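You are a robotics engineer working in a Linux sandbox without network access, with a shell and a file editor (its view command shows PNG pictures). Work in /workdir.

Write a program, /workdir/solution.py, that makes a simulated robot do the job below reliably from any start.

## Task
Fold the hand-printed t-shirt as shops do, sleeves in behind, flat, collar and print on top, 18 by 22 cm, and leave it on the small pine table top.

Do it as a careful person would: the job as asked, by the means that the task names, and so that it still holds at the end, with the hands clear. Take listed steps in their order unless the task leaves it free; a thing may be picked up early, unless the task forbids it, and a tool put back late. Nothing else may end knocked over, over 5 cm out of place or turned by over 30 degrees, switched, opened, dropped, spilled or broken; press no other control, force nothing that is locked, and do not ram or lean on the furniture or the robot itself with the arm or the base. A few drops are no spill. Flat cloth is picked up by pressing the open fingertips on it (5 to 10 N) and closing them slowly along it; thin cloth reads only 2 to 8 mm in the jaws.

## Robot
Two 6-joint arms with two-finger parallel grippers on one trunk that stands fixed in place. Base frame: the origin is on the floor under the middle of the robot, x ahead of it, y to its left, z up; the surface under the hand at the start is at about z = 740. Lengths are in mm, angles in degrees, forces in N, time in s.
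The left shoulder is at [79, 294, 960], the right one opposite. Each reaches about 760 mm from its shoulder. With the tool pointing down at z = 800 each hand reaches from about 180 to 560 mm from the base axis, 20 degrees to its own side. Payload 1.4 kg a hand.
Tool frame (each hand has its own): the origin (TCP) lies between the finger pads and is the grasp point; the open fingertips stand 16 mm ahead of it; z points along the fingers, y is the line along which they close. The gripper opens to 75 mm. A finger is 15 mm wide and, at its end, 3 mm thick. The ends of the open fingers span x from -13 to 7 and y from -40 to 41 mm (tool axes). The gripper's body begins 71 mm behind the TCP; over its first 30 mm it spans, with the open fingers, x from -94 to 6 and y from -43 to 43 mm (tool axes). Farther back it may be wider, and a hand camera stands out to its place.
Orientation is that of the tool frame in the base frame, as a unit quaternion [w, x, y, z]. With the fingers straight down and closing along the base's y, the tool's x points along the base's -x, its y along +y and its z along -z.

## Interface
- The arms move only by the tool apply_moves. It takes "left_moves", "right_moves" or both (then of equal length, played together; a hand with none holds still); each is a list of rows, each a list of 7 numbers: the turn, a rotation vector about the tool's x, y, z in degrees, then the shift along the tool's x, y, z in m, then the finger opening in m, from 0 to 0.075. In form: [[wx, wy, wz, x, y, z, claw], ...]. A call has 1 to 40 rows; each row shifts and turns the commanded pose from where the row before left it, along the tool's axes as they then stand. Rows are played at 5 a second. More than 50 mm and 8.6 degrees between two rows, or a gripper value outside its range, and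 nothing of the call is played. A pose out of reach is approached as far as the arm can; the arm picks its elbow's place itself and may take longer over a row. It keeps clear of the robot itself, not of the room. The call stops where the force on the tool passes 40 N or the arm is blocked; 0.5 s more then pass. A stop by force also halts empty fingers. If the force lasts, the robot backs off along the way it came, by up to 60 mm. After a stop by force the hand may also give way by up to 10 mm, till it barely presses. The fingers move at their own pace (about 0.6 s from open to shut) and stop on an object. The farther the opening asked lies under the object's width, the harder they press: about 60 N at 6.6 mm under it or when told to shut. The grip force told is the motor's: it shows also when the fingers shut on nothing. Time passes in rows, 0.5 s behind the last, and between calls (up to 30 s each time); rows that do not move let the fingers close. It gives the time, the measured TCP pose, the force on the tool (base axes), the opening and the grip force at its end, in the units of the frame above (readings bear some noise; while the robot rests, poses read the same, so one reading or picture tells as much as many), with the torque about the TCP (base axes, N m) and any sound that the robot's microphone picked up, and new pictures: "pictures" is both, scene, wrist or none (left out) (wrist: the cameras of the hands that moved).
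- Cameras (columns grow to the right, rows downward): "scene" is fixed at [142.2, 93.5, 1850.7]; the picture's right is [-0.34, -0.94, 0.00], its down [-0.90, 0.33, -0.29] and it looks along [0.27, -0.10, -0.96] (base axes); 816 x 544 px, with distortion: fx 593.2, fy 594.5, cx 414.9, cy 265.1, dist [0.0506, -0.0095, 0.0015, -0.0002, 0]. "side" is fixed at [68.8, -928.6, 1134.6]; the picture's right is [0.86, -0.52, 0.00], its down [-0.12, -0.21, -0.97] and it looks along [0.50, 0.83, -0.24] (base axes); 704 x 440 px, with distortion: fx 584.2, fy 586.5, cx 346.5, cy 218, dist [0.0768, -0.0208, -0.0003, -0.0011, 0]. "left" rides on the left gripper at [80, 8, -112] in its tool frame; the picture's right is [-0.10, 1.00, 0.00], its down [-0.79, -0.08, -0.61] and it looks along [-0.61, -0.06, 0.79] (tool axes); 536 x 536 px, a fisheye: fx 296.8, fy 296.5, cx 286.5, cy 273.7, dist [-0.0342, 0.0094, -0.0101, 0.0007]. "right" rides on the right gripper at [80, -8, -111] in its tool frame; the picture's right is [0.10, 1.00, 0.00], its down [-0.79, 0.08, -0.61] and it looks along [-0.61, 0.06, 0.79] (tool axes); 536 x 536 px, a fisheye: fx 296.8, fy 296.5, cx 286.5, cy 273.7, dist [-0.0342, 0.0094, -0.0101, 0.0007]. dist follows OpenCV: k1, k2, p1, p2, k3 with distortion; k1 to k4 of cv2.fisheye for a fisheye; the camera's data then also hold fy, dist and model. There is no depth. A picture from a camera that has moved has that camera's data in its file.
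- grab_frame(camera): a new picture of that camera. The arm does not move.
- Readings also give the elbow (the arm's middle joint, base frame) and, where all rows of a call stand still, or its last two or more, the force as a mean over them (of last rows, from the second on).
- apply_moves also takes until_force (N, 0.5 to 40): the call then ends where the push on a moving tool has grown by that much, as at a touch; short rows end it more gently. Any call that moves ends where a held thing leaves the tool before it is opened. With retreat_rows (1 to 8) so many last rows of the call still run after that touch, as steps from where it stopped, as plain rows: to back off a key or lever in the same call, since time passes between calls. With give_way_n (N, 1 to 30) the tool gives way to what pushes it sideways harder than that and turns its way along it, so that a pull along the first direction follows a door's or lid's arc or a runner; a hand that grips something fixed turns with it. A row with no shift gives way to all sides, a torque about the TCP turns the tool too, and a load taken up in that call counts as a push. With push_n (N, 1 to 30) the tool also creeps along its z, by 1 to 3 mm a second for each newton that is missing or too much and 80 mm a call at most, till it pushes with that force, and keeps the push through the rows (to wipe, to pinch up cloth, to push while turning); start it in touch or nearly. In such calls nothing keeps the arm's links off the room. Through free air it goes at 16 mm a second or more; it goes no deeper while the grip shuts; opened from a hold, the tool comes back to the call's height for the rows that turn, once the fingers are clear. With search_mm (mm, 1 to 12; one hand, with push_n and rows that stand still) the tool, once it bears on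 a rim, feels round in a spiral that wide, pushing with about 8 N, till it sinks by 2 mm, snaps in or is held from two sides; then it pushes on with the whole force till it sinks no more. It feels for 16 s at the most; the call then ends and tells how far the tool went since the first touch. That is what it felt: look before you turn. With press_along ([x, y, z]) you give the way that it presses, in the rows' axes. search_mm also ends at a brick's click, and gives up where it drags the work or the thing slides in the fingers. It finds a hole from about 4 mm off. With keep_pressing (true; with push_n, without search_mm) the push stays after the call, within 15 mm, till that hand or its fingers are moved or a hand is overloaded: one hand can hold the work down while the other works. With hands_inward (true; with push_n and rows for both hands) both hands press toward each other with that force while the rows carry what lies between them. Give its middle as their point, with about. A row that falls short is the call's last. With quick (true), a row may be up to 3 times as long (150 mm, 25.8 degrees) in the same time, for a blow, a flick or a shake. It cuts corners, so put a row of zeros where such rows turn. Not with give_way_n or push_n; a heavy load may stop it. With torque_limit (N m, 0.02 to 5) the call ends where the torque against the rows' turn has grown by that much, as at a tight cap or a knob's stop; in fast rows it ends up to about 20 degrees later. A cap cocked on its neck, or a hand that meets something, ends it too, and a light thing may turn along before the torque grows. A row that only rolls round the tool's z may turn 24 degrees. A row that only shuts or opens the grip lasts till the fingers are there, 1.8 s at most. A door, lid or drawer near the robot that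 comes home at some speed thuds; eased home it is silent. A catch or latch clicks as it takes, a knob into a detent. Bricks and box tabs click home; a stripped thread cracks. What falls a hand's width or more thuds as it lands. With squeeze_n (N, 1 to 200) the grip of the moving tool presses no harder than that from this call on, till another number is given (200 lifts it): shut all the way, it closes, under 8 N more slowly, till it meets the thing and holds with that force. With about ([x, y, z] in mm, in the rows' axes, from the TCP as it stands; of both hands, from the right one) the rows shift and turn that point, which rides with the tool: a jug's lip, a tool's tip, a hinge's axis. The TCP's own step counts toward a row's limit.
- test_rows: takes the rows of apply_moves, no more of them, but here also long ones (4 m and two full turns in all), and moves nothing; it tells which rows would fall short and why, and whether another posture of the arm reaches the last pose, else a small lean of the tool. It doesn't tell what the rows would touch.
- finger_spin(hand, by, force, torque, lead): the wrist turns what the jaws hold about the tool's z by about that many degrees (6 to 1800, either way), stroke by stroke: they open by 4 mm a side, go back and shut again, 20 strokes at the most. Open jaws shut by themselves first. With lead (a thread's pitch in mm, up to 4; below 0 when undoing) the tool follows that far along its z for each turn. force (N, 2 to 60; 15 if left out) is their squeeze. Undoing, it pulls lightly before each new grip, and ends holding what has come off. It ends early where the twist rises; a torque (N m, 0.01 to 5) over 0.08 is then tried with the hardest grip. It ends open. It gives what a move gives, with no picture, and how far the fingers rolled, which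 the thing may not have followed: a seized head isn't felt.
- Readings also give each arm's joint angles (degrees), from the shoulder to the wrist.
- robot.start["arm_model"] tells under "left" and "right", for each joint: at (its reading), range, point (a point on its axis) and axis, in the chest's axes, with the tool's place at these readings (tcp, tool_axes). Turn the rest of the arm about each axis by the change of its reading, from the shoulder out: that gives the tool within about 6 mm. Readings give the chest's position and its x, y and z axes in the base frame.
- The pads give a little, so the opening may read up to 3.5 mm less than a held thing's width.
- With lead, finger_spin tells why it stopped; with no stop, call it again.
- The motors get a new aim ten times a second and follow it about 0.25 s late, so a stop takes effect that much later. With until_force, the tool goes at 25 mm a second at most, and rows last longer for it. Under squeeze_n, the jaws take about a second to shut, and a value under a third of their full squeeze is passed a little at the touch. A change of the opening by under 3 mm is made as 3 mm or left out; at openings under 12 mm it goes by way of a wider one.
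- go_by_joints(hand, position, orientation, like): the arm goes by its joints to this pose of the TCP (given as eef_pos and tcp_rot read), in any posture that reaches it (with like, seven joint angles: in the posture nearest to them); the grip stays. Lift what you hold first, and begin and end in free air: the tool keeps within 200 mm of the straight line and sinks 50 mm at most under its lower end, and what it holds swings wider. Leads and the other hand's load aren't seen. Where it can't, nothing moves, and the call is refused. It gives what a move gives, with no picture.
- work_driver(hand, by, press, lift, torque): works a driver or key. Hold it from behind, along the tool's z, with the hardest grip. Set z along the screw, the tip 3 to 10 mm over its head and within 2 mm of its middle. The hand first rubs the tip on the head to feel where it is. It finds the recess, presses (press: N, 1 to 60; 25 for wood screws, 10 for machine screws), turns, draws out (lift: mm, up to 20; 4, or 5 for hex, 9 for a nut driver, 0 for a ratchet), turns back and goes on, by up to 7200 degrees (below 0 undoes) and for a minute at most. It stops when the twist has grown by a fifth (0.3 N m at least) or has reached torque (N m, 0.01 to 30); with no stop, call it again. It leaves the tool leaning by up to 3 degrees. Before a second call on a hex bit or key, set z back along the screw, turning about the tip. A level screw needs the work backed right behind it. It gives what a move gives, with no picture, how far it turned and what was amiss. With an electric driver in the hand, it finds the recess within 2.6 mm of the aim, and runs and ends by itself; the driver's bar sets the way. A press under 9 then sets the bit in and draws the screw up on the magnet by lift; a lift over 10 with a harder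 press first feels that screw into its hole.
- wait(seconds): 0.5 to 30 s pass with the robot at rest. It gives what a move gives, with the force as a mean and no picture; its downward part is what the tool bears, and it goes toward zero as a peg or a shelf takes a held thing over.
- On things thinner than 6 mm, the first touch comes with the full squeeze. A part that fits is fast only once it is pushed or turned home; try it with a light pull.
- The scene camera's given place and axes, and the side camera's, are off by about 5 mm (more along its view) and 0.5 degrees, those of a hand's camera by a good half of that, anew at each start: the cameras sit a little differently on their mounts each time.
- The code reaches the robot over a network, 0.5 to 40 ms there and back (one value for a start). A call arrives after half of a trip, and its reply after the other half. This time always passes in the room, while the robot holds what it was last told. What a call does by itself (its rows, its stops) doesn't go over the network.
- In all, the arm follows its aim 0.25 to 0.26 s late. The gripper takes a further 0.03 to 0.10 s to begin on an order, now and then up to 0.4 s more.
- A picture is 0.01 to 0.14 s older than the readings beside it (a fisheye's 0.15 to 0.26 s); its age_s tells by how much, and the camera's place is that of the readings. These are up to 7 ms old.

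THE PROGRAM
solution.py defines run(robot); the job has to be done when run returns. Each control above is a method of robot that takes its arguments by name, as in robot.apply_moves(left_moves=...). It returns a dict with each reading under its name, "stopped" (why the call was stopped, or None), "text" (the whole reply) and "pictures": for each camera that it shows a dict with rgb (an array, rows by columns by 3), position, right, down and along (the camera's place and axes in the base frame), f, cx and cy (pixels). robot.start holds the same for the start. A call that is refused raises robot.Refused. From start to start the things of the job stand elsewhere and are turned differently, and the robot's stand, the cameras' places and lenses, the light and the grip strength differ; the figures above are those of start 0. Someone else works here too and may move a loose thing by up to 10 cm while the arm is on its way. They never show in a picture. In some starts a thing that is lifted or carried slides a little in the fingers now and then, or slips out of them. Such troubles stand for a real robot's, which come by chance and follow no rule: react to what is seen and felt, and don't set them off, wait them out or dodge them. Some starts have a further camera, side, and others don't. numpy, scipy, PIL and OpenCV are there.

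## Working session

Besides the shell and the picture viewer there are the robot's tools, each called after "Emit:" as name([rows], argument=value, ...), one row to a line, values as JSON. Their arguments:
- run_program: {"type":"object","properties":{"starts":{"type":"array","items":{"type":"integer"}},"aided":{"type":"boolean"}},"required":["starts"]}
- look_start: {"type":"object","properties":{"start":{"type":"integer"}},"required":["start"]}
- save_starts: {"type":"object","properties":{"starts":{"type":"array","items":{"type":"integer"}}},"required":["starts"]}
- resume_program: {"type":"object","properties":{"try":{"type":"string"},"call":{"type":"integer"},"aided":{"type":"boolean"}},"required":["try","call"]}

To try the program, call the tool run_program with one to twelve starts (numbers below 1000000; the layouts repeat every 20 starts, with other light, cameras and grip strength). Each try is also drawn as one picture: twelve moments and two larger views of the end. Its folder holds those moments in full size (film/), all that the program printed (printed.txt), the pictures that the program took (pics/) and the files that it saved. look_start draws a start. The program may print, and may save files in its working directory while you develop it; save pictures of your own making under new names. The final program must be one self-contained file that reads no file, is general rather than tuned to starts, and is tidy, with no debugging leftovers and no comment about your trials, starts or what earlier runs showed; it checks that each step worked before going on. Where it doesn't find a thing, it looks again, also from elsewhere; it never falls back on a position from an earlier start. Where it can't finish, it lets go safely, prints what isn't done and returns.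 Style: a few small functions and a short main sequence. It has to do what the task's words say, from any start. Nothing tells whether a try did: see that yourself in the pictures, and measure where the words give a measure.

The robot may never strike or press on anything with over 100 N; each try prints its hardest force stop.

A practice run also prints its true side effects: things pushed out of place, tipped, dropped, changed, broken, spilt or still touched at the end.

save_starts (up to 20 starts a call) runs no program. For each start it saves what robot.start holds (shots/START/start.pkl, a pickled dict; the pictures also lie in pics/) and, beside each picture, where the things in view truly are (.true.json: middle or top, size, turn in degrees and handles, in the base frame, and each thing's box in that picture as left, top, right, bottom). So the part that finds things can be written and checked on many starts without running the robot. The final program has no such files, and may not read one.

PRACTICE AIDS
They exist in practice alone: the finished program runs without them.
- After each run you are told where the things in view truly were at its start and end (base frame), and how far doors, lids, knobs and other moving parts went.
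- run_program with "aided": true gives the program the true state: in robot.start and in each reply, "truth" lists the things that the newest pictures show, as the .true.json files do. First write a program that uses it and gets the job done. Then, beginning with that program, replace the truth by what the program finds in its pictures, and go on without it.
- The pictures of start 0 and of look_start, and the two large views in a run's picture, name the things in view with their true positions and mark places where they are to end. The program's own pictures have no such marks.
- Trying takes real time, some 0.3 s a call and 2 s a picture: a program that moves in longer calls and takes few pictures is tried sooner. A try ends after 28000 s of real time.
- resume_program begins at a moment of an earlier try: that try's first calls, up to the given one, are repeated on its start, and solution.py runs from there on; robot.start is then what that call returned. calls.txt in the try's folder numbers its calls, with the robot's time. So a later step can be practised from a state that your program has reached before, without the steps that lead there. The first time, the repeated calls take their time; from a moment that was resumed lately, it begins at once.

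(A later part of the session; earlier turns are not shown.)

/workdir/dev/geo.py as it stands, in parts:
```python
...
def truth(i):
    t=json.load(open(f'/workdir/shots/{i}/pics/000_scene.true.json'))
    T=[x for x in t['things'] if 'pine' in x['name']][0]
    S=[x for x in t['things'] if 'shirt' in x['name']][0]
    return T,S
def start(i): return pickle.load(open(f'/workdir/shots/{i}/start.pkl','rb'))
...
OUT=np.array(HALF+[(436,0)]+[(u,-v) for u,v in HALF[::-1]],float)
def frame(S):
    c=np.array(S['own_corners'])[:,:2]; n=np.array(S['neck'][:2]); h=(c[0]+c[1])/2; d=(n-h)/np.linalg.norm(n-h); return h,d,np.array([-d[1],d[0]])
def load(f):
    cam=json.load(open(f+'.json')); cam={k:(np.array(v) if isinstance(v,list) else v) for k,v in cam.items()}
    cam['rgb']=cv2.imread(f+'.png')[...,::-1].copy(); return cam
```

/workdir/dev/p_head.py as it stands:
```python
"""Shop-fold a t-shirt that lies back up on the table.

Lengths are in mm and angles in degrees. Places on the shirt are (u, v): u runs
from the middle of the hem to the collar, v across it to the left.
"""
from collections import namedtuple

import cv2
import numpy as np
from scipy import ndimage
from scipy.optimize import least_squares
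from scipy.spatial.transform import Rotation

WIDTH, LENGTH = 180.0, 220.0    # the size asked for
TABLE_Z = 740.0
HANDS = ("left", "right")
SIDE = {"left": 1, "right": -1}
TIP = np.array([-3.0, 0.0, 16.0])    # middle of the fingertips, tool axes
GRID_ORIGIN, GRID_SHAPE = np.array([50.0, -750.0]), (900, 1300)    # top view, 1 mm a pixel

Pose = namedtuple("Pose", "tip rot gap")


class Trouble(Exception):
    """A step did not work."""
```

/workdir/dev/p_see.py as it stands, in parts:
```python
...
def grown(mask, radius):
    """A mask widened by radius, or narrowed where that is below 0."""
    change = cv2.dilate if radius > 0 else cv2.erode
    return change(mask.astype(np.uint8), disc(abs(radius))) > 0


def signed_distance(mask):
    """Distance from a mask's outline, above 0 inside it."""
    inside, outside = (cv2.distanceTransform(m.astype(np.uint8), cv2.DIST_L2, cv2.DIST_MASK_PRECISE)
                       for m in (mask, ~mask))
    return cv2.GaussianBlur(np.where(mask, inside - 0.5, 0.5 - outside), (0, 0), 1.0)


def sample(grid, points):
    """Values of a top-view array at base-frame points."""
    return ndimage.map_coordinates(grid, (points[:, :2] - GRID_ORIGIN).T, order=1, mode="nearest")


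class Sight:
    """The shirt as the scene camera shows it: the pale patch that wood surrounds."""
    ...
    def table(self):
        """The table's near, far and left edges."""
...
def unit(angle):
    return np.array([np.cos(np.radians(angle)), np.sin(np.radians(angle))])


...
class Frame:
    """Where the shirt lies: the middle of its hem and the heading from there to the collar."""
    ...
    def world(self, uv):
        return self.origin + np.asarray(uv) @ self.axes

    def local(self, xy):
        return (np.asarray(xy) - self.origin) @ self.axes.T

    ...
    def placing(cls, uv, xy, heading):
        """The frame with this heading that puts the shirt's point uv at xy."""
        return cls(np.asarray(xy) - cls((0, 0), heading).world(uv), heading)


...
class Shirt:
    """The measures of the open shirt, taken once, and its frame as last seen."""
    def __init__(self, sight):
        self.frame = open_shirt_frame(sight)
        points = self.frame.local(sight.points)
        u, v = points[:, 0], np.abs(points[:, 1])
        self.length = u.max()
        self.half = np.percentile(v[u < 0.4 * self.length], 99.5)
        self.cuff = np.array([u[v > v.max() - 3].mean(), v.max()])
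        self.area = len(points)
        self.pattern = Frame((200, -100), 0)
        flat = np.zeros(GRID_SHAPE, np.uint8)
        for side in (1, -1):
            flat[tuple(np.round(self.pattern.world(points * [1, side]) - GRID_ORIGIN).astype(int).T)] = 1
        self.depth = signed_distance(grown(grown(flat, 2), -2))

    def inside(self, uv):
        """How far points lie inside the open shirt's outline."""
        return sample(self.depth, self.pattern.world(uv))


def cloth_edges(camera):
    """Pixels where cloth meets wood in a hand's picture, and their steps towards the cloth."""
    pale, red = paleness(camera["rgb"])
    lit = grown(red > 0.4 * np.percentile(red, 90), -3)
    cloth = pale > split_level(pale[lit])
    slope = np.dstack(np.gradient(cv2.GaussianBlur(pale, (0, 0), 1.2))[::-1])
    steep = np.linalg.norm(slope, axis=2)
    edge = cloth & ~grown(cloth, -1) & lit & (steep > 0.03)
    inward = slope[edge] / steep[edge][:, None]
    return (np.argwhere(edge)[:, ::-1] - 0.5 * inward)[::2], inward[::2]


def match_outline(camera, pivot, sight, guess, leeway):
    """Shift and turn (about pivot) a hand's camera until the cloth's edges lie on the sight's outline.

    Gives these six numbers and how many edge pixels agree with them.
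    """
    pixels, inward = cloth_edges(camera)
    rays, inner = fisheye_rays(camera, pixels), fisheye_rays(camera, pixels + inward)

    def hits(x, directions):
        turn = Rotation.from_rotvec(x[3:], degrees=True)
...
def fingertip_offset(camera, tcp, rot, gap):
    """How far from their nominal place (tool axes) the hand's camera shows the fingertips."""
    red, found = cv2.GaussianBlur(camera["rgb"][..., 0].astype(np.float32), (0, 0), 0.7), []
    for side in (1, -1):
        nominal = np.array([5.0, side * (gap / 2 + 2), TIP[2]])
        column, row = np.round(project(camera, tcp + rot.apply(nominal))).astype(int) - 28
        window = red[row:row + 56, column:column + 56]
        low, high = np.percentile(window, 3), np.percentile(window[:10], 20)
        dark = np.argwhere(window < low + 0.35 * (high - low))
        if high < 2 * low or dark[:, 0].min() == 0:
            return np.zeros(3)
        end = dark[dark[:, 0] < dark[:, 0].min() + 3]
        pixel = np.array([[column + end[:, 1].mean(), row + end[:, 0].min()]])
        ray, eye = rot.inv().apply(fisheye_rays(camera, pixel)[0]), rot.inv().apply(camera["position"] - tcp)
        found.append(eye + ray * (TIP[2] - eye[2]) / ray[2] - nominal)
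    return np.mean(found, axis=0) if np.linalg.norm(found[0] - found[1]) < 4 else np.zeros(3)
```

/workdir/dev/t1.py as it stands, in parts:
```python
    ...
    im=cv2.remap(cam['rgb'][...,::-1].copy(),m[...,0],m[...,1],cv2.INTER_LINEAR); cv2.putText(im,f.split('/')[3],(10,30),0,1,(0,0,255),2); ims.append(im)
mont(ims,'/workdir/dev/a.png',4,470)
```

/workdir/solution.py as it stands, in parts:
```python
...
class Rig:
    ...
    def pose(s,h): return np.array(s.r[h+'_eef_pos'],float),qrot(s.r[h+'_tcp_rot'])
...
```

View /workdir/start0/pics/000_scene.png

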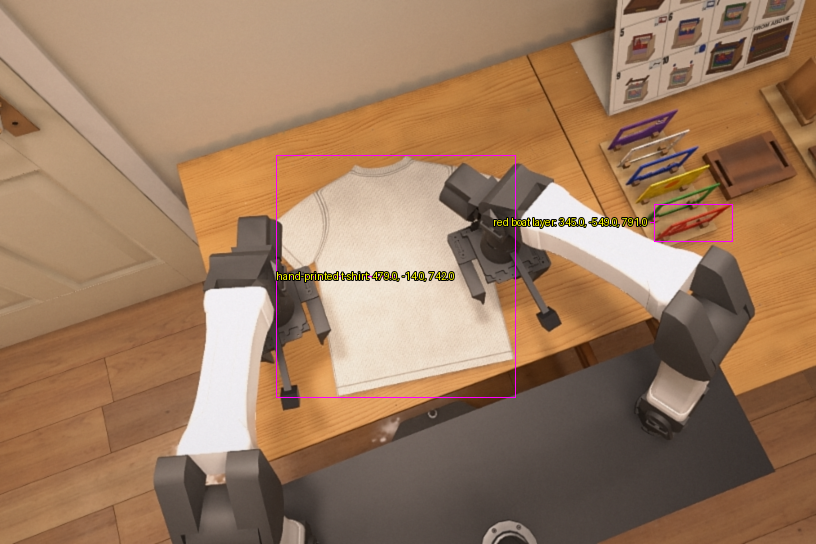

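```bash
cd /workdir; cat dev/t2.py; sed -i 's/return cv2.GaussianBlur(np.where(mask, inside - 0.5, 0.5 - outside), (0, 0), 1.0)/return cv2.GaussianBlur(np.where(mask, inside - 0.5, 0.5 - outside).astype(float), (0, 0), 1.0)/' dev/p_see.py; cat dev/p_head.py dev/p_see.py > dev/sol.py
cat > dev/t3.py <<'E'
import sys; sys.path.insert(0,'/workdir/dev')
from sol import *
import geo, pickle, wfit, time
np.set_printoptions(precision=1,suppress=True,linewidth=200)
for i in (0,6,14):
    st,out=pickle.load(open(f'/workdir/runs/004_start{i}/cal.pkl','rb'))
    import glob
    f=sorted(glob.glob(f'/workdir/runs/004_start{i}/pics/*_scene.png'))[1][:-4]
    sight=Sight(geo.load(f),743)
    T,S=geo.truth(i); h,d,e=geo.frame(S); ol=h+geo.OUT[:,:1]*d+geo.OUT[:,1:]*e
    print(i,f,Shirt(sight).frame.origin-h)
    for k in HANDS:
        g=np.zeros(6); lee=np.array([10,10,10,4,4,4.])
        for r in out[:9]:
            tcp=np.array(r[k+'_eef_pos']); q=r[k+'_tcp_rot']; R=Rotation.from_quat([*q[1:],q[0]])
            t=time.time(); x,n=match_outline(r['pictures'][k],tcp,sight,g,lee); t=time.time()-t
            y=wfit.fit(r['pictures'][k],tcp,ol)[0]
            print('  ',k,tcp.round(),x,n,'%.2fs'%t,'| truthfit',y,'| tip',fingertip_offset(r['pictures'][k],tcp,R,r[k+'_finger_gap']))
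            g=x; lee=np.array([6,6,6,1,1,1.])
E
python3 dev/t3.py
```

```text
import sys,glob,time; sys.path.insert(0,'/workdir/dev')
import geo; from sol import *
np.set_printoptions(precision=1,suppress=True,linewidth=200)
for f in sorted(glob.glob('/workdir/runs/005_*/pics/003_scene.png'))+sorted(glob.glob('/workdir/runs/004_*/pics/002_scene.png')):
    i=int(f.split('/')[3].split('start')[1]); T,S=geo.truth(i); h,d,e=geo.frame(S); t=time.time()
    s=Sight(geo.load(f[:-4]),743); sh=Shirt(s); tb=np.array(s.table())-[T['top'][0]-305,T['top'][0]+305,T['top'][1]+384]
    st=geo.start(i); o=[]
    for k in HANDS:
        q=st[k+'_tcp_rot']; R=Rotation.from_quat([*q[1:],q[0]]); tcp=np.array(st[k+'_eef_pos'])
        off=fingertip_offset(st['pictures'][k],tcp,R,75)
        x,n=match_outline(st['pictures'][k],tcp+R.apply(TIP+off),s,np.zeros(6),np.array([10,10,10,4,4,4.]))
        o+=[off[:2],x,n]
    print(i,'tab',tb,'org',sh.frame.origin-h,'%.1f'%(sh.frame.heading-np.degrees(np.arctan2(d[1],d[0]))),'L %.0f half %.0f'%(sh.length,sh.half),sh.cuff,sh.area,*o,'%.1fs'%(time.time()-t))
0 /workdir/runs/004_start0/pics/002_scene [-4.2 14.1]
   left [325. 200. 900.] [ 0.9 16.9  0.3  0.2  1.7  0.6] 379 0.11s | truthfit [ 3.3  2.9 -2.9 -0.1  1.   0.7] | tip [ 1.8 -0.7 -0. ]
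   left [331. 198. 791.] [-0.8 16.7 -0.7  0.3  1.7  0.5] 181 0.12s | truthfit [3.  1.9 2.6 0.7 1.1 0.5] | tip [ 1.8 -0.2  0. ]
   left [328. 201. 784.] [-1.3 15.5 -2.1  0.3  1.7  0.2] 155 0.07s | truthfit [ 0.1 -0.7 -3.8  0.9  0.5  1.1] | tip [ 2.5 -1.  -0. ]
   left [330. 221. 784.] [-1.7 11.9 -1.3  0.1  1.6 -0.1] 156 0.06s | truthfit [ 0.5 -4.4 -2.7  0.2  1.   0.7] | tip [ 1.5 -1.1 -0. ]
   left [452. 201. 787.] [-3.3 12.9 -3.6  0.4  0.9  0.9] 391 0.09s | truthfit [ 1.7 -1.5 -4.6 -0.2  0.9  1.2] | tip [ 2.4 -1.   0. ]
   left [559. 198. 786.] [-3.9 12.1 -1.7  0.6  1.2  0.7] 322 0.11s | truthfit [ 1.8 -3.3 -4.6  0.1  1.3  1.2] | tip [ 1.4 -1.1  0. ]
   left [557. 200. 778.] [-4.3 14.6 -5.   0.9  1.1  0.8] 262 0.07s | truthfit [ 0.5  0.5 -5.9  0.2  1.2  1. ] | tip [ 2.4 -0.3  0. ]
   left [589. 129. 788.] [-0.1 19.4 -5.1  0.2  0.8  0.3] 330 0.07s | truthfit [ 4.8  5.3 -3.2 -0.1  2.1  0.6] | tip [ 1.  -0.7 -0. ]
   left [450. 129. 779.] [ 0.6 19.9 -5.4  0.2  0.8  0.6] 135 0.07s | truthfit [ 2.6  4.4 -0.2  0.8  1.   0.9] | tip [ 1.7 -0.5  0. ]
   right [ 328. -200.  899.] [ 1.   6.7 -3.7 -1.1  2.9  1. ] 289 0.08s | truthfit [ 6.  -6.7 -1.4 -1.4  3.   0.9] | tip [ 2.7  2.7 -0. ]
   right [ 333. -200.  789.] [ 0.3  8.8 -2.7 -1.5  2.7  1.2] 194 0.07s | truthfit [ 5.1 -5.2 -0.2 -1.9  2.8  1.2] | tip [2.7 1.9 0. ]
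   right [ 328. -201.  782.] [ 0.1  9.4 -4.6 -1.1  2.6  0.8] 161 0.07s | truthfit [ 4.3 -3.8 -2.7 -2.3  2.5  0.1] | tip [0.6 2.5 0. ]
   right [ 328. -219.  784.] [-1.3 17.2 -4.9 -1.   2.6  0.9] 163 0.06s | truthfit [ 4.8  2.4 -3.3 -1.5  2.8  0.9] | tip [0.9 2.5 0. ]
   right [ 451. -200.  788.] [-1.4 11.9 -3.9 -1.5  2.8  0.6] 384 0.07s | truthfit [ 4.  -2.5 -3.1 -1.4  2.7  0.5] | tip [0.7 1.8 0. ]
   right [ 560. -200.  791.] [-5.  15.5 -5.1 -0.9  3.4  1.1] 309 0.09s | truthfit [ 0.6  1.  -4.8 -1.   3.   0.8] | tip [0.4 2.3 0. ]
   right [ 557. -203.  777.] [ -1.   10.9 -10.2  -1.1   4.    1.1] 314 0.10s | truthfit [ 4.3 -3.2 -9.7 -1.9  3.4  0.4] | tip [0.6 2.4 0. ]
   right [ 592. -130.  789.] [ 1.8  4.8 -8.8 -1.9  3.6  1. ] 256 0.08s | truthfit [ 6.6 -9.1 -8.8 -2.2  2.8  0.8] | tip [1.9 2.4 0. ]
   right [ 448. -131.  781.] [ 1.1  3.7 -3.9 -1.4  3.   1.1] 231 0.09s | truthfit [ 6.9 -9.9 -3.  -1.6  3.1  0.9] | tip [2.5 1.7 0. ]
6 /workdir/runs/004_start6/pics/002_scene [-4.1 -2.8]
   left [329. 200. 900.] [-4.   1.2 -0.9  0.9  3.   1.5] 248 0.10s | truthfit [-0.8  2.1 -0.2  1.2  2.7  1.7] | tip [-2.1  1.8  0. ]
   left [334. 198. 788.] [-5.6  1.4 -1.8  1.1  3.1  1.5] 145 0.10s | truthfit [-1.9  3.6 -1.3  0.9  2.8  1.6] | tip [-1.7  1.9  0. ]
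   left [330. 201. 784.] [-7.6  5.9 -5.7  1.3  3.1  1.4] 111 0.07s | truthfit [-6.   7.2 -3.7  2.8  1.6  2.3] | tip [-1.9  2.4  0. ]
   left [330. 221. 784.] [-10.    3.2  -2.5   1.1   3.3   1.4] 144 0.07s | truthfit [-7.3  0.8 -2.9  2.2  2.6  1.8] | tip [-2.8  2.2  0. ]
   left [451. 200. 787.] [-6.9  5.7 -4.5  0.8  2.8  2.1] 177 0.07s | truthfit [-2.   6.9 -4.8  0.8  2.9  1.8] | tip [-2.3  2.5  0. ]
   left [560. 200. 790.] [-8.4  1.  -4.9  0.9  3.1  1.8] 193 0.07s | truthfit [-2.  -1.1 -6.9  0.8  3.4  1.1] | tip [-2.8  2.5 -0. ]
   left [557. 202. 776.] [-6.4  5.6 -9.9  1.1  2.9  1.7] 155 0.06s | truthfit [ -0.4   4.6 -12.4   0.6   3.3   1.1] | tip [ 0.3  1.9 -0. ]
   left [592. 131. 791.] [ -2.7   4.4 -10.5   0.7   3.    1.7] 208 0.06s | truthfit [  3.9   4.2 -12.3   0.5   3.    1.3] | tip [0. 0. 0.]
   left [450. 133. 780.] [-4.3  5.5 -7.   0.5  3.   2. ] 160 0.07s | truthfit [ 0.1  6.1 -4.6  1.4  2.5  1.7] | tip [-1.8  1.8  0. ]
   right [ 328. -200.  900.] [-10.6  -3.    3.3   2.1   2.4   0.3] 293 0.09s | truthfit [-6.5  1.5  4.1  1.7  2.4  0.3] | tip [-7.2 -3.4  0. ]
   right [ 335. -197.  789.] [-10.3  -3.7   3.4   1.9   2.7   0.3] 262 0.09s | truthfit [-6.1  0.1  7.7  0.9  2.5  0.3] | tip [-6.8 -3.4  0. ]
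   right [ 329. -201.  783.] [ -7.7 -13.1  -3.1   1.7   2.5   0.2] 224 0.10s | truthfit [-3.5 -9.5 -2.6  1.   2.5  0. ] | tip [0. 0. 0.]
   right [ 330. -221.  783.] [-6.4 -8.5 -2.3  1.6  2.1  0.7] 185 0.06s | truthfit [-1.8 -5.6 -1.9  1.6  2.1  0.6] | tip [0. 0. 0.]
   right [ 449. -201.  786.] [ -7.9 -12.1  -3.8   1.7   2.2   0.2] 378 0.06s | truthfit [-3.1 -9.4 -3.5  1.7  2.4 -0.2] | tip [-5.7 -5.1  0. ]
   right [ 562. -200.  789.] [ -7.5 -10.2  -1.5   1.4   1.7   0.6] 353 0.08s | truthfit [-4.5 -7.5 -3.8  2.   1.9 -0.1] | tip [-5.8 -5.1 -0. ]
   right [ 558. -201.  778.] [ -6.7 -13.2  -7.7   0.7   2.4   1.2] 389 0.09s | truthfit [ -2.  -11.2  -9.9   1.2   2.8   0.5] | tip [-5.  -5.1  0. ]
   right [ 591. -130.  790.] [ -5.2 -11.5  -9.9   1.3   2.2   1.5] 228 0.12s | truthfit [ -3.8  -8.7 -10.7   1.2   1.6   1.8] | tip [-6.4 -3.2  0. ]
   right [ 449. -132.  779.] [-8.9 -8.2 -0.9  2.1  2.   0.7] 295 0.11s | truthfit [-4.2 -3.1  1.4  1.7  3.1 -0. ] | tip [-6.7 -3.4  0. ]
14 /workdir/runs/004_start14/pics/002_scene [-2.3  5.9]
   left [327. 198. 900.] [-1.8  8.5 -1.6 -2.2 -0.6 -2.6] 326 0.08s | truthfit [ 2.5  2.2 -0.5 -2.1 -0.2 -2.8] | tip [ 0.2 -2.5  0. ]
   left [333. 198. 787.] [-0.8  8.1 -2.  -2.2 -0.6 -2.7] 177 0.15s | truthfit [ 3.8  2.1 -1.2 -2.2 -0.2 -3.1] | tip [ 0.4 -2.2  0. ]
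   left [329. 202. 783.] [-1.2  5.9 -1.4 -2.2  0.  -2.4] 150 0.24s | truthfit [-2.1  2.4  7.2 -0.5  0.7 -2. ] | tip [ 0.4 -1.9  0. ]
   left [330. 221. 785.] [ 1.8  2.5  1.6 -2.  -1.1 -2.8] 153 0.23s | truthfit [ 3.8 -4.8  2.4 -1.5 -1.2 -2. ] | tip [ 0.2 -2.   0. ]
   left [450. 200. 786.] [ 2.4  4.9 -2.1 -1.4  0.1 -2.5] 365 0.20s | truthfit [ 3.9 -1.8 -3.5 -1.8  0.  -2.1] | tip [ 0.3 -2.1  0. ]
   left [562. 200. 788.] [ 3.5  5.8 -0.5 -2.3 -0.6 -3. ] 320 0.18s | truthfit [ 4.9 -1.3 -0.  -1.8 -1.4 -2.3] | tip [ 0.3 -2.3  0. ]
   left [559. 201. 777.] [ 1.6  8.8 -2.6 -2.2  0.5 -3.3] 326 0.08s | truthfit [ 3.6  0.8 -1.6 -0.4  0.1 -2.8] | tip [ 0.7 -1.6 -0. ]
   left [591. 130. 789.] [ 4.5 14.  -2.6 -0.5  0.6 -3.8] 225 0.07s | truthfit [ 58.3  -2.4 -32.   -3.3  -7.2 -12.8] | tip [ 0.1 -2.2  0. ]
   left [450. 130. 780.] [-0.6 12.1 -0.8 -1.9  0.1 -2.8] 256 0.07s | truthfit [ 3.4  5.8 -1.2 -2.   0.5 -2.4] | tip [0. 0. 0.]
   right [ 327. -200.  901.] [ 0.1 -0.3 -0.7 -1.4  2.6  0.2] 330 0.09s | truthfit [ 2.1 -5.  -1.  -1.6  2.5  0. ] | tip [ 0.3 -0.3  0. ]
   right [ 332. -198.  792.] [-0.6 -0.6  0.3 -1.5  2.5  0.2] 248 0.08s | truthfit [ 2.2 -5.8 -1.9 -1.8  2.5  0.1] | tip [ 0.  -0.2  0. ]
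   right [ 330. -200.  784.] [ 0.7 -1.7 -2.9 -1.5  2.8  0.1] 233 0.06s | truthfit [ 1.7 -6.  -4.9 -2.2  2.1 -0.2] | tip [1.  0.7 0. ]
   right [ 330. -221.  783.] [-1.5  3.  -2.7 -1.4  3.   0.3] 185 0.06s | truthfit [ 0.4 -1.5 -3.6 -1.4  2.9  0.2] | tip [0. 0. 0.]
   right [ 450. -200.  788.] [ 0.1  1.7 -4.  -1.4  2.7 -0.1] 454 0.07s | truthfit [ 2.4 -3.8 -4.3 -1.2  2.8 -0.3] | tip [1.2 0.7 0. ]
   right [ 557. -203.  785.] [-3.9  6.  -4.4 -1.6  3.  -0.2] 314 0.09s | truthfit [-1.2  0.8 -5.5 -1.4  3.4 -0.3] | tip [0. 0. 0.]
   right [ 557. -202.  777.] [-1.6  1.6 -9.4 -1.7  2.9 -0.1] 261 0.07s | truthfit [  0.9  -4.1 -10.2  -1.6   3.3  -0.3] | tip [1.3 0.7 0. ]
   right [ 591. -130.  791.] [  1.8  -2.2 -11.4  -1.6   2.4   0.4] 315 0.09s | truthfit [ 4.2 -7.6 -9.9 -1.6  3.5 -0.1] | tip [ 0.3 -0.4 -0. ]
   right [ 449. -134.  782.] [ 3.3 -4.5 -7.6 -1.4  2.2  0.6] 178 0.10s | truthfit [ 2.9 -7.3 -0.5 -2.1  3.1 -0. ] | tip [ 0.2 -0.   0. ]
```

```bash
cd /workdir; ls runs/003_start0 runs/003_start6; cut -c1-330 runs/003_start0/printed.txt | head -70; cut -c1-260 runs/003_start6/printed.txt | head -50
```

```text
runs/003_start0:
calls.txt
film
film.png
pics
printed.txt
solution.py

runs/003_start6:
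calls.txt
film
film.png
pics
printed.txt
solution.py
[1 up] t=0.8 real=1 stop=None
    left pos [337.9 202.9 950. ] err [0.1 0.  0.1] rerr [0. 0. 0.] F [0.1, -0.2, 0.0] M [0.03, 0.0, -0.02] gap 75.0 grip 0.0 q [16.6, 14.3, 0.0, 95.4, 70.3, 89.6, 16.7]
    right pos [ 311.8 -121.7  951. ] err [ 0.1 -0.2  0. ] rerr [ 0.1 -0.1 -0.1] F [-0.5, 0.3, 0.0] M [-0.02, -0.05, -0.02] gap 75.0 grip 0.1 q [30.9, 15.6, 0.0, 93.3, 70.3, 89.6, 30.9]
[2 park] t=3.5 real=3 stop=None
    left pos [201.2 518.  997. ] err [ 1.2 -2.  -3. ] rerr [0.  0.3 0.1] F [-0.4, -1.4, -0.9] M [0.03, -0.02, -0.02] gap 75.0 grip 0.0 q [-56.0, 7.0, 0.0, 93.3, 79.8, 90.2, -5.8]
    right pos [ 199.9 -518.9  998.9] err [-0.1  1.1 -1.1] rerr [-0.1 -0.3 -0.2] F [-0.8, 2.6, -1.3] M [-0.05, 0.0, -0.02] gap 75.0 grip 0.1 q [-56.5, 6.7, 0.0, 93.1, 79.9, 89.8, -6.3]
[3 over] t=6.9 real=5 stop=None
    left pos [346.5 137.9 852.8] err [-1.4  1.3  2.8] rerr [-0.2  0.2  0. ] F [-2.4, 0.5, 0.3] M [0.02, 0.01, -0.02] gap 0.0 grip 41.9 q [24.0, 24.9, 0.0, 103.9, 51.4, 89.7, 44.1]
    right pos [ 555.3 -169.3  852.4] err [-1.1 -2.8  2.4] rerr [ 0.3 -0.9 -0.8] F [-5.4, -1.9, -0.8] M [0.01, -0.02, -0.04] gap 0.0 grip 44.9 q [17.7, 51.8, 0.0, 58.9, 52.4, 91.0, -31.7]
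[4 low] t=8.5 real=7 stop=None
    left pos [351.7 135.9 773.1] err [ 3.8 -0.7  5.1] rerr [-0.5 -0.4  0.3] F [0.1, -0.8, 1.3] M [0.04, 0.03, -0.01] gap 0.0 grip 41.5 q [23.9, 34.7, 0.0, 109.5, 35.2, 89.7, 44.2]
    right pos [ 556.4 -169.6  774.9] err [-0.  -3.1  6.9] rerr [-0.  -0.3 -0.5] F [-5.4, -1.2, 0.4] M [0.04, -0.03, -0.04] gap 0.0 grip 44.8 q [17.6, 62.4, 0.0, 56.2, 49.1, 90.7, -32.0]
[5 press] t=10.7 real=16 stop=None
    left pos [351.5 135.9 757.5] err [  3.6  -0.7 -10.5] rerr [-0.5 -0.3  0.3] F [0.1, -0.7, 5.3] M [0.02, -0.03, 0.0] gap 0.0 grip 41.7 q [23.9, 37.0, 0.0, 110.1, 32.4, 89.7, 44.2]
    right pos [ 561.1 -166.6  761. ] err [ 4.7 -0.1 -7. ] rerr [-0.1 -0.3 -0.3] F [-4.7, -1.2, 2.3] M [0.03, 0.01, 0.0] gap 0.0 grip 45.1 q [17.7, 65.3, 0.0, 53.8, 48.6, 90.7, -32.0]
time: 10.7
left_eef_pos: [351.5, 135.9, 757.5]
left_tcp_rot: [0.002, -0.176, 0.984, -0.005]
left_wrist_force: [0.1, -0.7, 5.3]
left_mean force: [-0.52, 0.13, 2.54]
left_moment: [0.02, -0.03, 0.0]
left_finger_gap: 0.0
left_grip_force: 41.7
left_joint angles: [23.9, 37.0, 0.0, 110.1, 32.4, 89.7, 44.2]
left_elbow: [223.0, 226.9, 1171.1]
right_eef_pos: [561.1, -166.6, 761.0]
right_tcp_rot: [0.105, -0.418, 0.902, -0.02]
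right_wrist_force: [-4.7, -1.2, 2.3]
right_mean force: [-3.92, -1.26, 1.59]
right_moment: [0.03, 0.01, 0.0]
right_finger_gap: 0.0
right_grip_force: 45.1
right_joint angles: [17.7, 65.3, 0.0, 53.8, 48.6, 90.7, -32.0]
right_elbow: [308.0, -221.0, 1069.9]
left joints allow a turn about the tool's z of: [170.0, -70.0]
right joints allow a turn about the tool's z of: [150.0, -80.0]
chest position: [-0.1, -0.0, 959.9]
chest axes: [[1.0, 0.0, 0.0001], [0.0, 1.0, 0.0], [-0.0001, 0.0, 1.0]]
[6 turn] t=13.6 real=39 stop=None
    left pos [473.9 173.8 757.5] err [ -5.1  -2.9 -10.5] rerr [-0.8  0.8 -0. ] F [-3.6, 0.8, 3.9] M [-0.03, 0.03, 0.03] gap 0.0 grip 41.2 q [17.0, 59.2, 0.0, 67.5, 54.0, 89.1, -3.9]
    right pos [ 462.3 -183.8  756.9] err [ 23.9   5.2 -11.1] rerr [ 0.5 -3.8  0.4] F [4.7, 1.7, 6.3] M [-0.07, 0.05, 0.04] gap 0.0 grip 44.9 q [15.6, 51.6, 0.0, 81.6, 43.0, 90.5, 6.1]
time: 13.6
left_eef_pos: [473.9, 173.8, 757.5]
left_tcp_rot: [-0.006, 0.181, 0.983, -0.008]
left_wrist_force: [-3.6, 0.8, 3.9]
left_moment: [-0.03, 0.03, 0.03]
left_finger_gap: 0.0
left_grip_force: 41.2
left_joint angles: [17.0, 59.2, 0.0, 67.5, 54.0, 89.1, -3.9]
left_elbow: [296.1, 228.2, 1095.1]
right_eef_pos: [462.3, -183.8, 756.9]
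right_tcp_rot: [0.033, -0.083, 0.996, 0.002]
right_wrist_force: [4.7, 1.7, 6.3]
right_moment: [-0.07, 0.05, 0.04]
right_finger_gap: 0.0
right_grip_force: 44.9
right_joint angles: [15.6, 51.6, 0.0, 81.6, 43.0, 90.5, 6.1]
right_elbow: [279.1, -238.8, 1123.9]
left joints allow a turn about the tool's z of: [110.0, -120.0]
right joints allow a turn about the tool's z of: [110.0, -130.0]
chest position: [-0.1, -0.0, 959.9]
chest axes: [[1.0, 0.0, 0.0001], [0.0, 1.0, 0.0], [-0.0001, 0.0, 1.0]]
[7 turn] t=16.9 real=79 stop=None
    left pos [616.3 123.1 762.3] err [ 6.3  3.1 -5.7] rerr [-0.2 -1.3  0.7] F [-3.2, 1.2, 2.7] M [-0.03, -0.01, 0.01] gap 0.0 grip 41.3 q [20.9, 66.5, 0.0, 54.6, 31.6, 91.7, -40.6]
    right pos [ 361.2 -127.7  757.9] err [ 21.2   2.3 -10.1] rerr [ 0.7 -2.9 -0.4] F [3.2, -0.5, 6.4] M [-0.05, -0.01, 0.02] gap 0.0 grip 45.1 q [24.0, 36.0, 0.0, 111.4, 29.7, 90.6, 56.1]
time: 16.9
left_eef_pos: [616.3, 123.1, 762.3]
left_tcp_rot: [0.23, 0.494, 0.837, 0.055]
left_wrist_force: [-3.2, 1.2, 2.7]
left_moment: [-0.03, -0.01, 0.01]
[1 up] t=0.8 real=1 stop=None
    left pos [ 301.8  138.9 1013.1] err [0. 0. 0.] rerr [-0.   0.   0.1] F [0.2, 0.7, -1.0] M [-0.01, 0.02, 0.02] gap 75.0 grip 0.1 q [29.1, 12.5, 0.0, 83.1, 84.1, 89.4, 29.0]
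    right pos [320.6 -88.5 951. ] err [0.  0.1 0. ] rerr [0. 0. 0.] F [0.3, 0.6, 0.8] M [-0.01, 0.02, 0.01] gap 75.0 grip 0.1 q [34.6, 21.8, 0.0, 85.2, 72.8, 89.6, 34.5]
[2 park] t=3.7 real=3 stop=None
    left pos [197.5 519.3 999.2] err [-2.5 -0.7 -0.8] rerr [0.4 0.4 0.3] F [-0.6, -1.9, -1.2] M [0.03, 0.01, -0.02] gap 75.0 grip 0.0 q [-56.5, 6.6, 0.0, 93.2, 80.1, 90.6, -6.2]
    right pos [ 199.  -518.6  999.2] err [-1.   1.4 -0.8] rerr [-0.4 -0.1 -0.1] F [-1.1, 1.7, -1.0] M [0.0, -0.02, -0.03] gap 75.0 grip 0.0 q [-56.4, 6.4, 0.0, 93.4, 79.8, 90.2, -6.3]
[3 over] t=6.3 real=5 stop=None
    right pos [ 284.9 -189.2  850.3] err [-2.5  0.7  0.3] rerr [ 0.1  0.1 -0.2] F [-0.9, -1.2, 0.4] M [0.03, 0.01, 0.04] gap 29.6 grip 0.0 q [20.9, 11.1, 0.0, 123.4, 45.6, 89.8, 30.9]
[4 low] t=7.6 real=7 stop=None
    right pos [ 290.  -187.   773.1] err [2.6 2.9 3.1] rerr [ 0.4 -0.5 -0.3] F [-0.5, 0.3, 1.6] M [0.04, 0.02, 0.01] gap 29.6 grip 0.0 q [20.9, 23.1, 0.0, 129.2, 27.1, 89.8, 31.0]
[5 press] t=9.3 real=12 stop=None
    right pos [ 290.2 -187.4  756.6] err [  2.8   2.5 -13.4] rerr [ 0.4 -0.5 -0.3] F [-0.7, 0.1, 3.4] M [0.02, 0.02, 0.0] gap 29.6 grip 0.0 q [20.9, 26.2, 0.0, 129.9, 23.3, 89.8, 31.0]
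[6 close] t=20.9 real=126 stop=None
    right pos [ 290.9 -183.   756.3] err [  3.5   6.9 -13.7] rerr [ 1.8 -0.5 -0.1] F [0.5, -0.1, 7.0] M [0.0, -0.01, 0.0] gap 0.0 grip 27.2 q [20.9, 26.3, 0.0, 129.9, 22.7, 88.6, 30.9]
chest axes: [[1.0, 0.0, 0.0001], [0.0, 1.0, -0.0001], [-0.0001, 0.0001, 1.0]]
[7 shut] t=21.6 real=134 stop=None
    right pos [ 290.9 -183.   756.2] err [ 0.   0.  -0.1] rerr [0. 0. 0.] F [0.1, 0.6, 7.4] M [0.0, 0.03, -0.02] gap 0.0 grip 27.2 q [20.9, 26.3, 0.0, 129.9, 22.7, 88.6, 30.9]
[8 lift] t=23.1 real=140 stop=None
    right pos [ 298.7 -105.2  835.5] err [ -4.   -4.  -10.7] rerr [-1.4  0.7  0.1] F [-1.9, -1.4, -0.1] M [0.03, 0.0, 0.01] gap 0.0 grip 26.7 q [33.3, 22.5, 0.0, 111.8, 45.6, 89.4, 43.1]
[9 lay] t=24.7 real=145 stop=None
    right pos [313.2 -20.2 759.1] err [ -4.8  -7.6 -11.3] rerr [-1.5  0.7  0. ] F [-1.7, -2.1, 0.7] M [0.0, 0.02, 0.0] gap 0.0 grip 26.9 q [42.4, 43.5, 0.0, 97.4, 39.2, 89.6, 52.2]
[10 open] t=26.0 real=155 stop=None
    right pos [314.7 -14.8 760.1] err [ -4.2  -7.2 -11.9] rerr [-1.3  0.5  0.1] F [-1.7, -1.3, 0.6] M [0.0, -0.01, 0.02] gap 25.0 grip 0.1 q [42.9, 44.0, 0.0, 96.2, 39.6, 89.7, 52.6]
[11 away] t=27.1 real=161 stop=None
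    right pos [316.3   0.6 839.9] err [ -5.1  -6.6 -20.1] rerr [-2.3  1.2  0.1] F [0.7, 0.4, -0.5] M [0.01, 0.02, 0.07] gap 25.0 grip 0.0 q [44.3, 38.9, 0.0, 84.7, 57.3, 89.7, 54.0]
[12 up] t=27.9 real=163 stop=None
    left pos [198.  520.6 999.4] err [-2.   0.6 -0.6] rerr [0.5 0.3 0.4] F [-0.7, -0.5, 0.1] M [0.05, 0.02, -0.02] gap 75.0 grip 0.1 q [-56.5, 6.8, 0.0, 92.9, 80.1, 90.6, -6.2]
    right pos [317.7   3.3 879.2] err [ -3.7  -3.9 -20.8] rerr [-2.2  1.2  0.1] F [-0.2, -0.3, -0.2] M [0.0, 0.01, 0.0] gap 25.0 grip 0.0 q [44.4, 36.9, 0.0, 78.8, 65.1, 89.7, 54.2]
[13 park] t=31.2 real=169 stop=None
    left pos [198.1 520.6 999.4] err [-1.9  0.6 -0.6] rerr [0.5 0.3 0.4] F [-0.5, -1.8, -0.1] M [0.04, 0.03, 0.01] gap 75.0 grip 0.0 q [-56.5, 6.8, 0.0, 92.9, 80.1, 90.6, -6.2]
    right pos [ 197.5 -517.5 1002.9] err [-2.5  2.5  2.9] rerr [-2.   0.4 -0.1] F [-1.7, 1.9, -2.1] M [-0.01, -0.02, 0.03] gap 25.0 grip 0.0 q [-55.8, 5.2, 0.0, 93.8, 79.7, 91.5, -5.8]
[14 over] t=35.6 real=173 stop=None
    left pos [340.9 126.3 850.9] err [-0.7  2.9  0.9] rerr [-0.1 -0.1  0.8] F [-1.9, 2.0, 1.0] M [-0.04, 0.01, 0.02] gap 30.4 grip 0.0 q [38.3, 22.9, 0.0, 107.2, 49.7, 90.0, -60.7]
[15 low] t=36.9 real=175 stop=None
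    left pos [345.2 121.6 774.7] err [ 3.6 -1.8  4.7] rerr [-0.5 -0.6  0.5] F [-0.2, -0.5, 0.7] M [0.01, 0.02, 0.04] gap 30.4 grip 0.0 q [38.6, 32.8, 0.0, 112.3, 34.1, 90.0, -60.8]
[16 press] t=38.6 real=181 stop=None
    left pos [344.6 121.7 757.7] err [  3.   -1.7 -12.3] rerr [-0.5 -0.5  0.3] F [-0.7, 1.3, 4.1] M [-0.05, -0.07, 0.0] gap 30.4 grip 0.0 q [38.6, 35.3, 0.0, 113.1, 30.9, 90.0, -60.8]
[17 close] t=40.6 real=190 stop=None
    left pos [351.5 119.4 756.9] err [  9.9  -4.  -13.1] rerr [-1.  -2.   0.2] F [-0.5, 0.5, 6.5] M [-0.06, 0.02, 0.02] gap 0.0 grip 41.3 q [38.5, 35.4, 0.0, 113.1, 29.2, 90.5, -61.1]
chest axes: [[1.0, 0.0, 0.0001], [0.0, 1.0, 0.0], [-0.0001, 0.0, 1.0]]
[18 shut] t=41.3 real=195 stop=None
    left pos [351.5 119.4 756.9] err [0. 0. 0.] rerr [0. 0. 0.] F [-1.4, 0.4, 7.0] M [-0.06, -0.01, -0.01] gap 0.0 grip 40.9 q [38.5, 35.4, 0.0, 113.1, 29.2, 90.5, -61.1]
[19 lift] t=42.9 real=202 stop=None
    left pos [321.5  41.4 835.7] err [ -5.1   4.7 -10.5] rerr [0.9 1.5 0. ] F [-1.9, 2.0, 0.1] M [0.03, -0.04, -0.03] gap 0.0 grip 41.2 q [50.1, 33.0, 0.0, 95.5, 51.0, 90.4, -49.6]
[20 lay] t=44.4 real=208 stop=None
    left pos [305.6 -46.1 762.9] err [-5.6  5.9 -7.5] rerr [0.8 1.6 0. ] F [-1.4, 2.1, 0.5] M [0.02, -0.01, 0.0] gap 0.0 grip 41.1 q [58.7, 53.0, 0.0, 78.1, 48.5, 90.4, -41.0]
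[21 open] t=45.2 real=215 stop=None
    left pos [303.9 -48.9 763.5] err [-6.5  8.  -8.5] rerr [1.5 1.8 0.2] F [-1.4, 3.0, 1.9] M [-0.02, 0.0, -0.01] gap 25.0 grip 0.1 q [59.1, 54.0, 0.0, 76.1, 50.2, 90.4, -40.5]
[22 away] t=46.3 real=221 stop=None
    left pos [303.3 -64.4 837.9] err [ -4.5   7.3 -22.1] rerr [ 2.2  2.3 -0.1] F [-0.5, 0.9, -0.4] M [-0.02, -0.02, -0.01] gap 25.0 grip 0.0 q [60.1, 52.1, 0.0, 62.0, 67.2, 90.4, -39.7]
```

```bash
cd /workdir; cat > dev/p_move.py <<'E'


# ---------------------------------------------------------------- moving

def heading_of(direction):
    return np.degrees(np.arctan2(direction[1], direction[0]))


def above(xy, height):
    return np.array([xy[0], xy[1], TABLE_Z + height])


def tool(yaw, tilt=0.0, towards=0.0):
    """Fingers down and closing across the heading yaw, their ends swung out by tilt towards a heading."""
    swing = Rotation.from_rotvec(tilt * np.r_[unit(towards - 90), 0], degrees=True)
    return swing * Rotation.from_euler("yz", [180, yaw], degrees=True)


def stretch(hand, tip, rot):
    """How far the arm's two long links must span for this pose."""
    wrist = tip - rot.apply(TIP + [44, 0, 166])
    out, along = wrist[:2] - SHOULDER[hand], rot.apply([0, 0, 1])
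    last = np.array([along[:2] @ out / np.linalg.norm(out), along[2]])
    return np.linalg.norm([np.linalg.norm(out) - 20, wrist[2] - 960] - 74 * last / np.linalg.norm(last))


def reaching(hand, tip, yaw, gap):
    """The most upright pose with this yaw that reaches a point."""
    for tilt in range(MAX_TILT + 1):
        rot = tool(yaw, tilt, heading_of(tip[:2] - SHOULDER[hand]))
        if stretch(hand, tip, rot) < MAX_STRETCH:
            break
    return Pose(tip, rot, gap)


def rows_between(start, end, count):
    """Rows of apply_moves that lead straight from one TCP pose to another."""
    turn = (start.rot.inv() * end.rot).as_rotvec() / count
    step = (end.tip - start.tip) / count / 1000
    return [[*np.degrees(turn), *(start.rot * Rotation.from_rotvec(k * turn)).inv().apply(step), end.gap / 1000]
            for k in range(count)]


class Arms:
    """Moves the fingertips to poses in the room, allowing for what the readings are off by."""

    def __init__(self, robot):
        self.robot, self.reply = robot, robot.start
        self.aim = {hand: self.read(hand) for hand in HANDS}
        self.error = {hand: np.zeros(6) for hand in HANDS}
        self.leeway = {hand: FIRST_LEEWAY for hand in HANDS}
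        self.offsets = {hand: [] for hand in HANDS}

    def read(self, hand):
        """The TCP as the readings give it."""
        w, *xyz = self.reply[hand + "_tcp_rot"]
        gap = float(np.clip(self.reply[hand + "_finger_gap"], 0, 75))
        return Pose(np.array(self.reply[hand + "_eef_pos"], float), Rotation.from_quat([*xyz, w]), gap)

    def fingertips(self, hand):
        return TIP + np.median(self.offsets[hand] or [np.zeros(3)], axis=0)

    def in_room(self, hand, tcp):
        shift, turn = self.error[hand][:3], Rotation.from_rotvec(self.error[hand][3:], degrees=True)
        return Pose(tcp.tip + tcp.rot.apply(self.fingertips(hand)) + shift, turn * tcp.rot, tcp.gap)

    def in_readings(self, hand, pose):
        rot = Rotation.from_rotvec(-self.error[hand][3:], degrees=True) * pose.rot
        return Pose(pose.tip - self.error[hand][:3] - rot.apply(self.fingertips(hand)), rot, pose.gap)

    def actual(self, hand):
        return self.in_room(hand, self.read(hand))

    def aimed(self, hand):
        return self.in_room(hand, self.aim[hand])

    def follow(self, paths, step=45, **options):
        """Lead each hand through its list of poses; the lists are of one length."""
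        rows = {hand: [] for hand in paths}
        for poses in zip(*paths.values()):
            ends = {hand: self.in_readings(hand, pose) for hand, pose in zip(paths, poses)}
            count = 1 + int(max(max(np.linalg.norm(end.tip - self.aim[hand].tip) / step,
                                    np.degrees((self.aim[hand].rot.inv() * end.rot).magnitude()) / 8)
                                for hand, end in ends.items()))
            for hand, end in ends.items():
                rows[hand] += rows_between(self.aim[hand], end, count)
                self.aim[hand] = end
        for first in range(0, len(rows[hand]), 40):
            moves = {hand + "_moves": np.array(rows[hand][first:first + 40]).tolist() for hand in paths}
            self.reply = self.robot.apply_moves(**moves, **options)
            log_call(self, paths, options)  #DBG
            if self.reply["stopped"]:
                self.aim.update({hand: self.read(hand) for hand in paths})
                raise Trouble("the arms were stopped: " + self.reply["stopped"])

    def move(self, poses, **options):
        self.follow({hand: [pose] for hand, pose in poses.items()}, **options)

    def press(self, paths, force, **options):
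        """Follow paths while the fingertips bear on the table."""
        self.follow(paths, push_n=force, **options)
        for hand in paths:
            aim, along = self.aim[hand], self.aim[hand].rot.apply([0, 0, 1])
            crept = (self.read(hand).tip[2] - force / STIFFNESS - aim.tip[2]) / along[2]
            self.aim[hand] = aim._replace(tip=aim.tip + crept * along)

    def calibrate(self, hand, sight):
        """Find from the hand's newest picture where it truly is. False if that does not fit the sight."""
        camera, tcp = self.reply["pictures"][hand], self.read(hand)
        offset = fingertip_offset(camera, tcp.tip, tcp.rot, tcp.gap) if tcp.gap > 25 else None
        if offset is not None:
            self.offsets[hand].append(offset)
        pivot = tcp.tip + tcp.rot.apply(self.fingertips(hand))
        error, agreeing = match_outline(camera, pivot, sight, self.error[hand], self.leeway[hand])
        log("calibrate", hand, error, agreeing, offset)  #DBG
        if agreeing:
            self.error[hand], self.leeway[hand] = error, LATER_LEEWAY
        return agreeing > 0

    def park(self):
        """Lift the hands and take them out of the scene camera's view of the table."""
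        self.move({hand: self.aimed(hand)._replace(tip=above(self.aimed(hand).tip, max(
            110, self.aimed(hand).tip[2] - TABLE_Z))) for hand in HANDS})
        for hand in HANDS:
            rest = Pose(PARK * [1, SIDE[hand], 1], tool(50 * SIDE[hand]), self.aim[hand].gap)
            self.reply = self.robot.go_by_joints(hand=hand, position=rest.tip.tolist(),
                                                 orientation=np.roll(rest.rot.as_quat(), 1).tolist())
            self.aim[hand] = rest

    def picture(self, camera):
        return self.robot.grab_frame(camera=camera)["pictures"][camera]
E
python3 - <<'E'
import re
p='/workdir/dev/p_head.py'; s=open(p).read()
s=s.replace('GRID_ORIGIN, GRID','''SHOULDER = {"left": np.array([60.0, 300.0]), "right": np.array([60.0, -300.0])}
PARK = np.array([200.0, 520.0, 1000.0])
MAX_STRETCH, MAX_TILT = 490, 36
STIFFNESS = 0.7    # of an arm, N per mm
FIRST_LEEWAY = np.array([10, 10, 10, 4, 4, 4.0])    # how far a hand may be from its readings: shift, turn
LATER_LEEWAY = np.array([6, 6, 6, 1, 1, 1.0])
GRID_ORIGIN, GRID''',1)
open(p,'w').write(s)
p='/workdir/dev/p_see.py'; s=open(p).read()
s=s.replace('''            return np.zeros(3)
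        end =''','''            return None
        end =''').replace("< 4 else np.zeros(3)","< 4 else None")
s=s.replace('''        self.depth = signed_distance(grown(grown(flat, 2), -2))

    def inside(self, uv):
        """How far points lie inside the open shirt's outline."""
        return sample(self.depth, self.pattern.world(uv))
''','''        self.depth = signed_distance(grown(grown(flat, 2), -2))
        self.folds = {}
        self.sight = sight

    def inside(self, uv, folds=None):
        """How far points lie inside the shirt's outline; folds gives each folded side's distance from the middle."""
        depth = sample(self.depth, self.pattern.world(uv))
        for side, fold in (self.folds if folds is None else folds).items():
            depth = np.minimum(depth, fold - side * uv[:, 1])
        return depth

    def locate(self, sight):
        """Fit the frame and the folds to a new sight; gives how far its outline strays from the expected one."""
        def misses(x):
            return self.inside(Frame(x[:2], x[2]).local(sight.outline[::3]), dict(zip(self.folds, x[3:])))

        grid = np.argwhere(np.ones((100, 120))) * 5.0 - [20, 300]
        middle = grid[self.inside(grid) > 0].mean(axis=0)
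        fits = []
        for turn in (0, -20, 20):
            frame = Frame.placing(middle, sight.points.mean(axis=0), self.frame.heading + turn)
            fits.append(least_squares(misses, [*frame.origin, frame.heading, *self.folds.values()],
                                      loss="soft_l1", f_scale=2))
        best = min(fits, key=lambda fit: fit.cost)
        self.sight, self.frame = sight, Frame(best.x[:2], best.x[2])
        self.folds = dict(zip(self.folds, best.x[3:]))
        return np.percentile(np.abs(best.fun), 95)
''')
open(p,'w').write(s)
E
cat > dev/p_dbg.py <<'E'


import time as _time
np.set_printoptions(precision=1, suppress=True, linewidth=220)
_T0 = _time.time()
_N = [0]
def log(*a):
    with open("log.txt", "a") as f:
        print(*[round(x, 1) if isinstance(x, float) else x for x in a], file=f)
def log_call(arms, paths, options):
    r = arms.reply; _N[0] += 1
    log("[%d] t=%.1f real=%.0f %s stop=%s" % (_N[0], r["time"], _time.time() - _T0, options, r["stopped"]))
    for h in paths:
        a, c = arms.actual(h), arms.aimed(h)
        log("     ", h[0], "tip", a.tip, "off", a.tip - c.tip, np.degrees((a.rot * c.rot.inv()).as_rotvec()), "F", r[h + "_wrist_force"], "gap", r[h + "_finger_gap"])
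def snap(arms, *cams):
    for c in cams:
        try: r = arms.robot.grab_frame(camera=c)
        except Exception: continue
        for t in r.get("truth") or []:
            if "shirt" in t["name"] and c == "scene": log("   truth", {k: v for k, v in t.items() if k not in ("name", "box")})
LAYOUTS = @LAYOUTS@
def layout(shirt):
    d = [np.linalg.norm(shirt.frame.origin - l[:2]) + 4 * abs(shirt.frame.heading - l[2]) for l in LAYOUTS]
    return int(np.argmin(d))
E
cat > dev/build.py <<'E'
import sys; sys.path.insert(0,'/workdir/dev')
import geo, numpy as np
D='/workdir/dev/'
final='final' in sys.argv
job=[a for a in sys.argv[1:] if a!='final'] or ['p_job']
s=''.join(open(D+n+'.py').read() for n in ['p_head','p_see','p_move']+job)
if final:
    s=''.join(l for l in s.splitlines(True) if '#DBG' not in l)
else:
    L=[]
    for i in range(20):
        h,d,e=geo.frame(geo.truth(i)[1]); L.append([round(float(h[0])),round(float(h[1])),round(float(np.degrees(np.arctan2(d[1],d[0]))),1)])
    s+=open(D+'p_dbg.py').read().replace('@LAYOUTS@',str(L))
open('/workdir/solution.py','w').write(s); open(D+'sol.py','w').write(s); compile(s,'s','exec')
E
python3 - <<'E'
import sys; sys.path.insert(0,'/workdir/dev')
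import geo, numpy as np
for i in range(20):
    T,S=geo.truth(i); h,d,e=geo.frame(S); print(i,T['top'][:2],h.round(),round(np.degrees(np.arctan2(d[1],d[0])),1),'side' in geo.start(i)['pictures'])
E
```

```text
0 [520.0, -39.0] [250.  20.] -8.3 True
1 [470.0, -139.0] [ 207. -160.] 1.0 True
2 [570.0, -189.0] [ 332. -235.] 5.5 True
3 [470.0, -39.0] [ 210. -106.] 6.3 True
4 [520.0, -89.0] [ 282. -177.] 7.7 True
5 [470.0, -39.0] [247. -48.] 11.8 True
6 [520.0, -39.0] [290. -28.] -9.8 True
7 [470.0, -139.0] [253. -93.] 2.0 True
8 [570.0, -139.0] [ 326. -209.] 3.6 True
9 [420.0, -39.0] [206.  14.] -4.0 True
10 [470.0, -89.0] [262. -82.] 2.7 True
11 [470.0, -139.0] [259. -74.] -6.5 True
12 [520.0, -89.0] [285. -38.] -9.1 True
13 [470.0, -89.0] [ 269. -158.] 11.2 True
14 [470.0, -39.0] [252. -70.] 15.2 True
15 [470.0, 11.0] [256. -56.] 16.7 True
16 [520.0, -39.0] [ 270. -120.] 7.4 True
17 [520.0, -89.0] [ 292. -140.] 15.4 True
18 [470.0, -39.0] [ 244. -103.] 2.4 True
19 [420.0, -139.0] [ 218. -122.] -15.9 True
```

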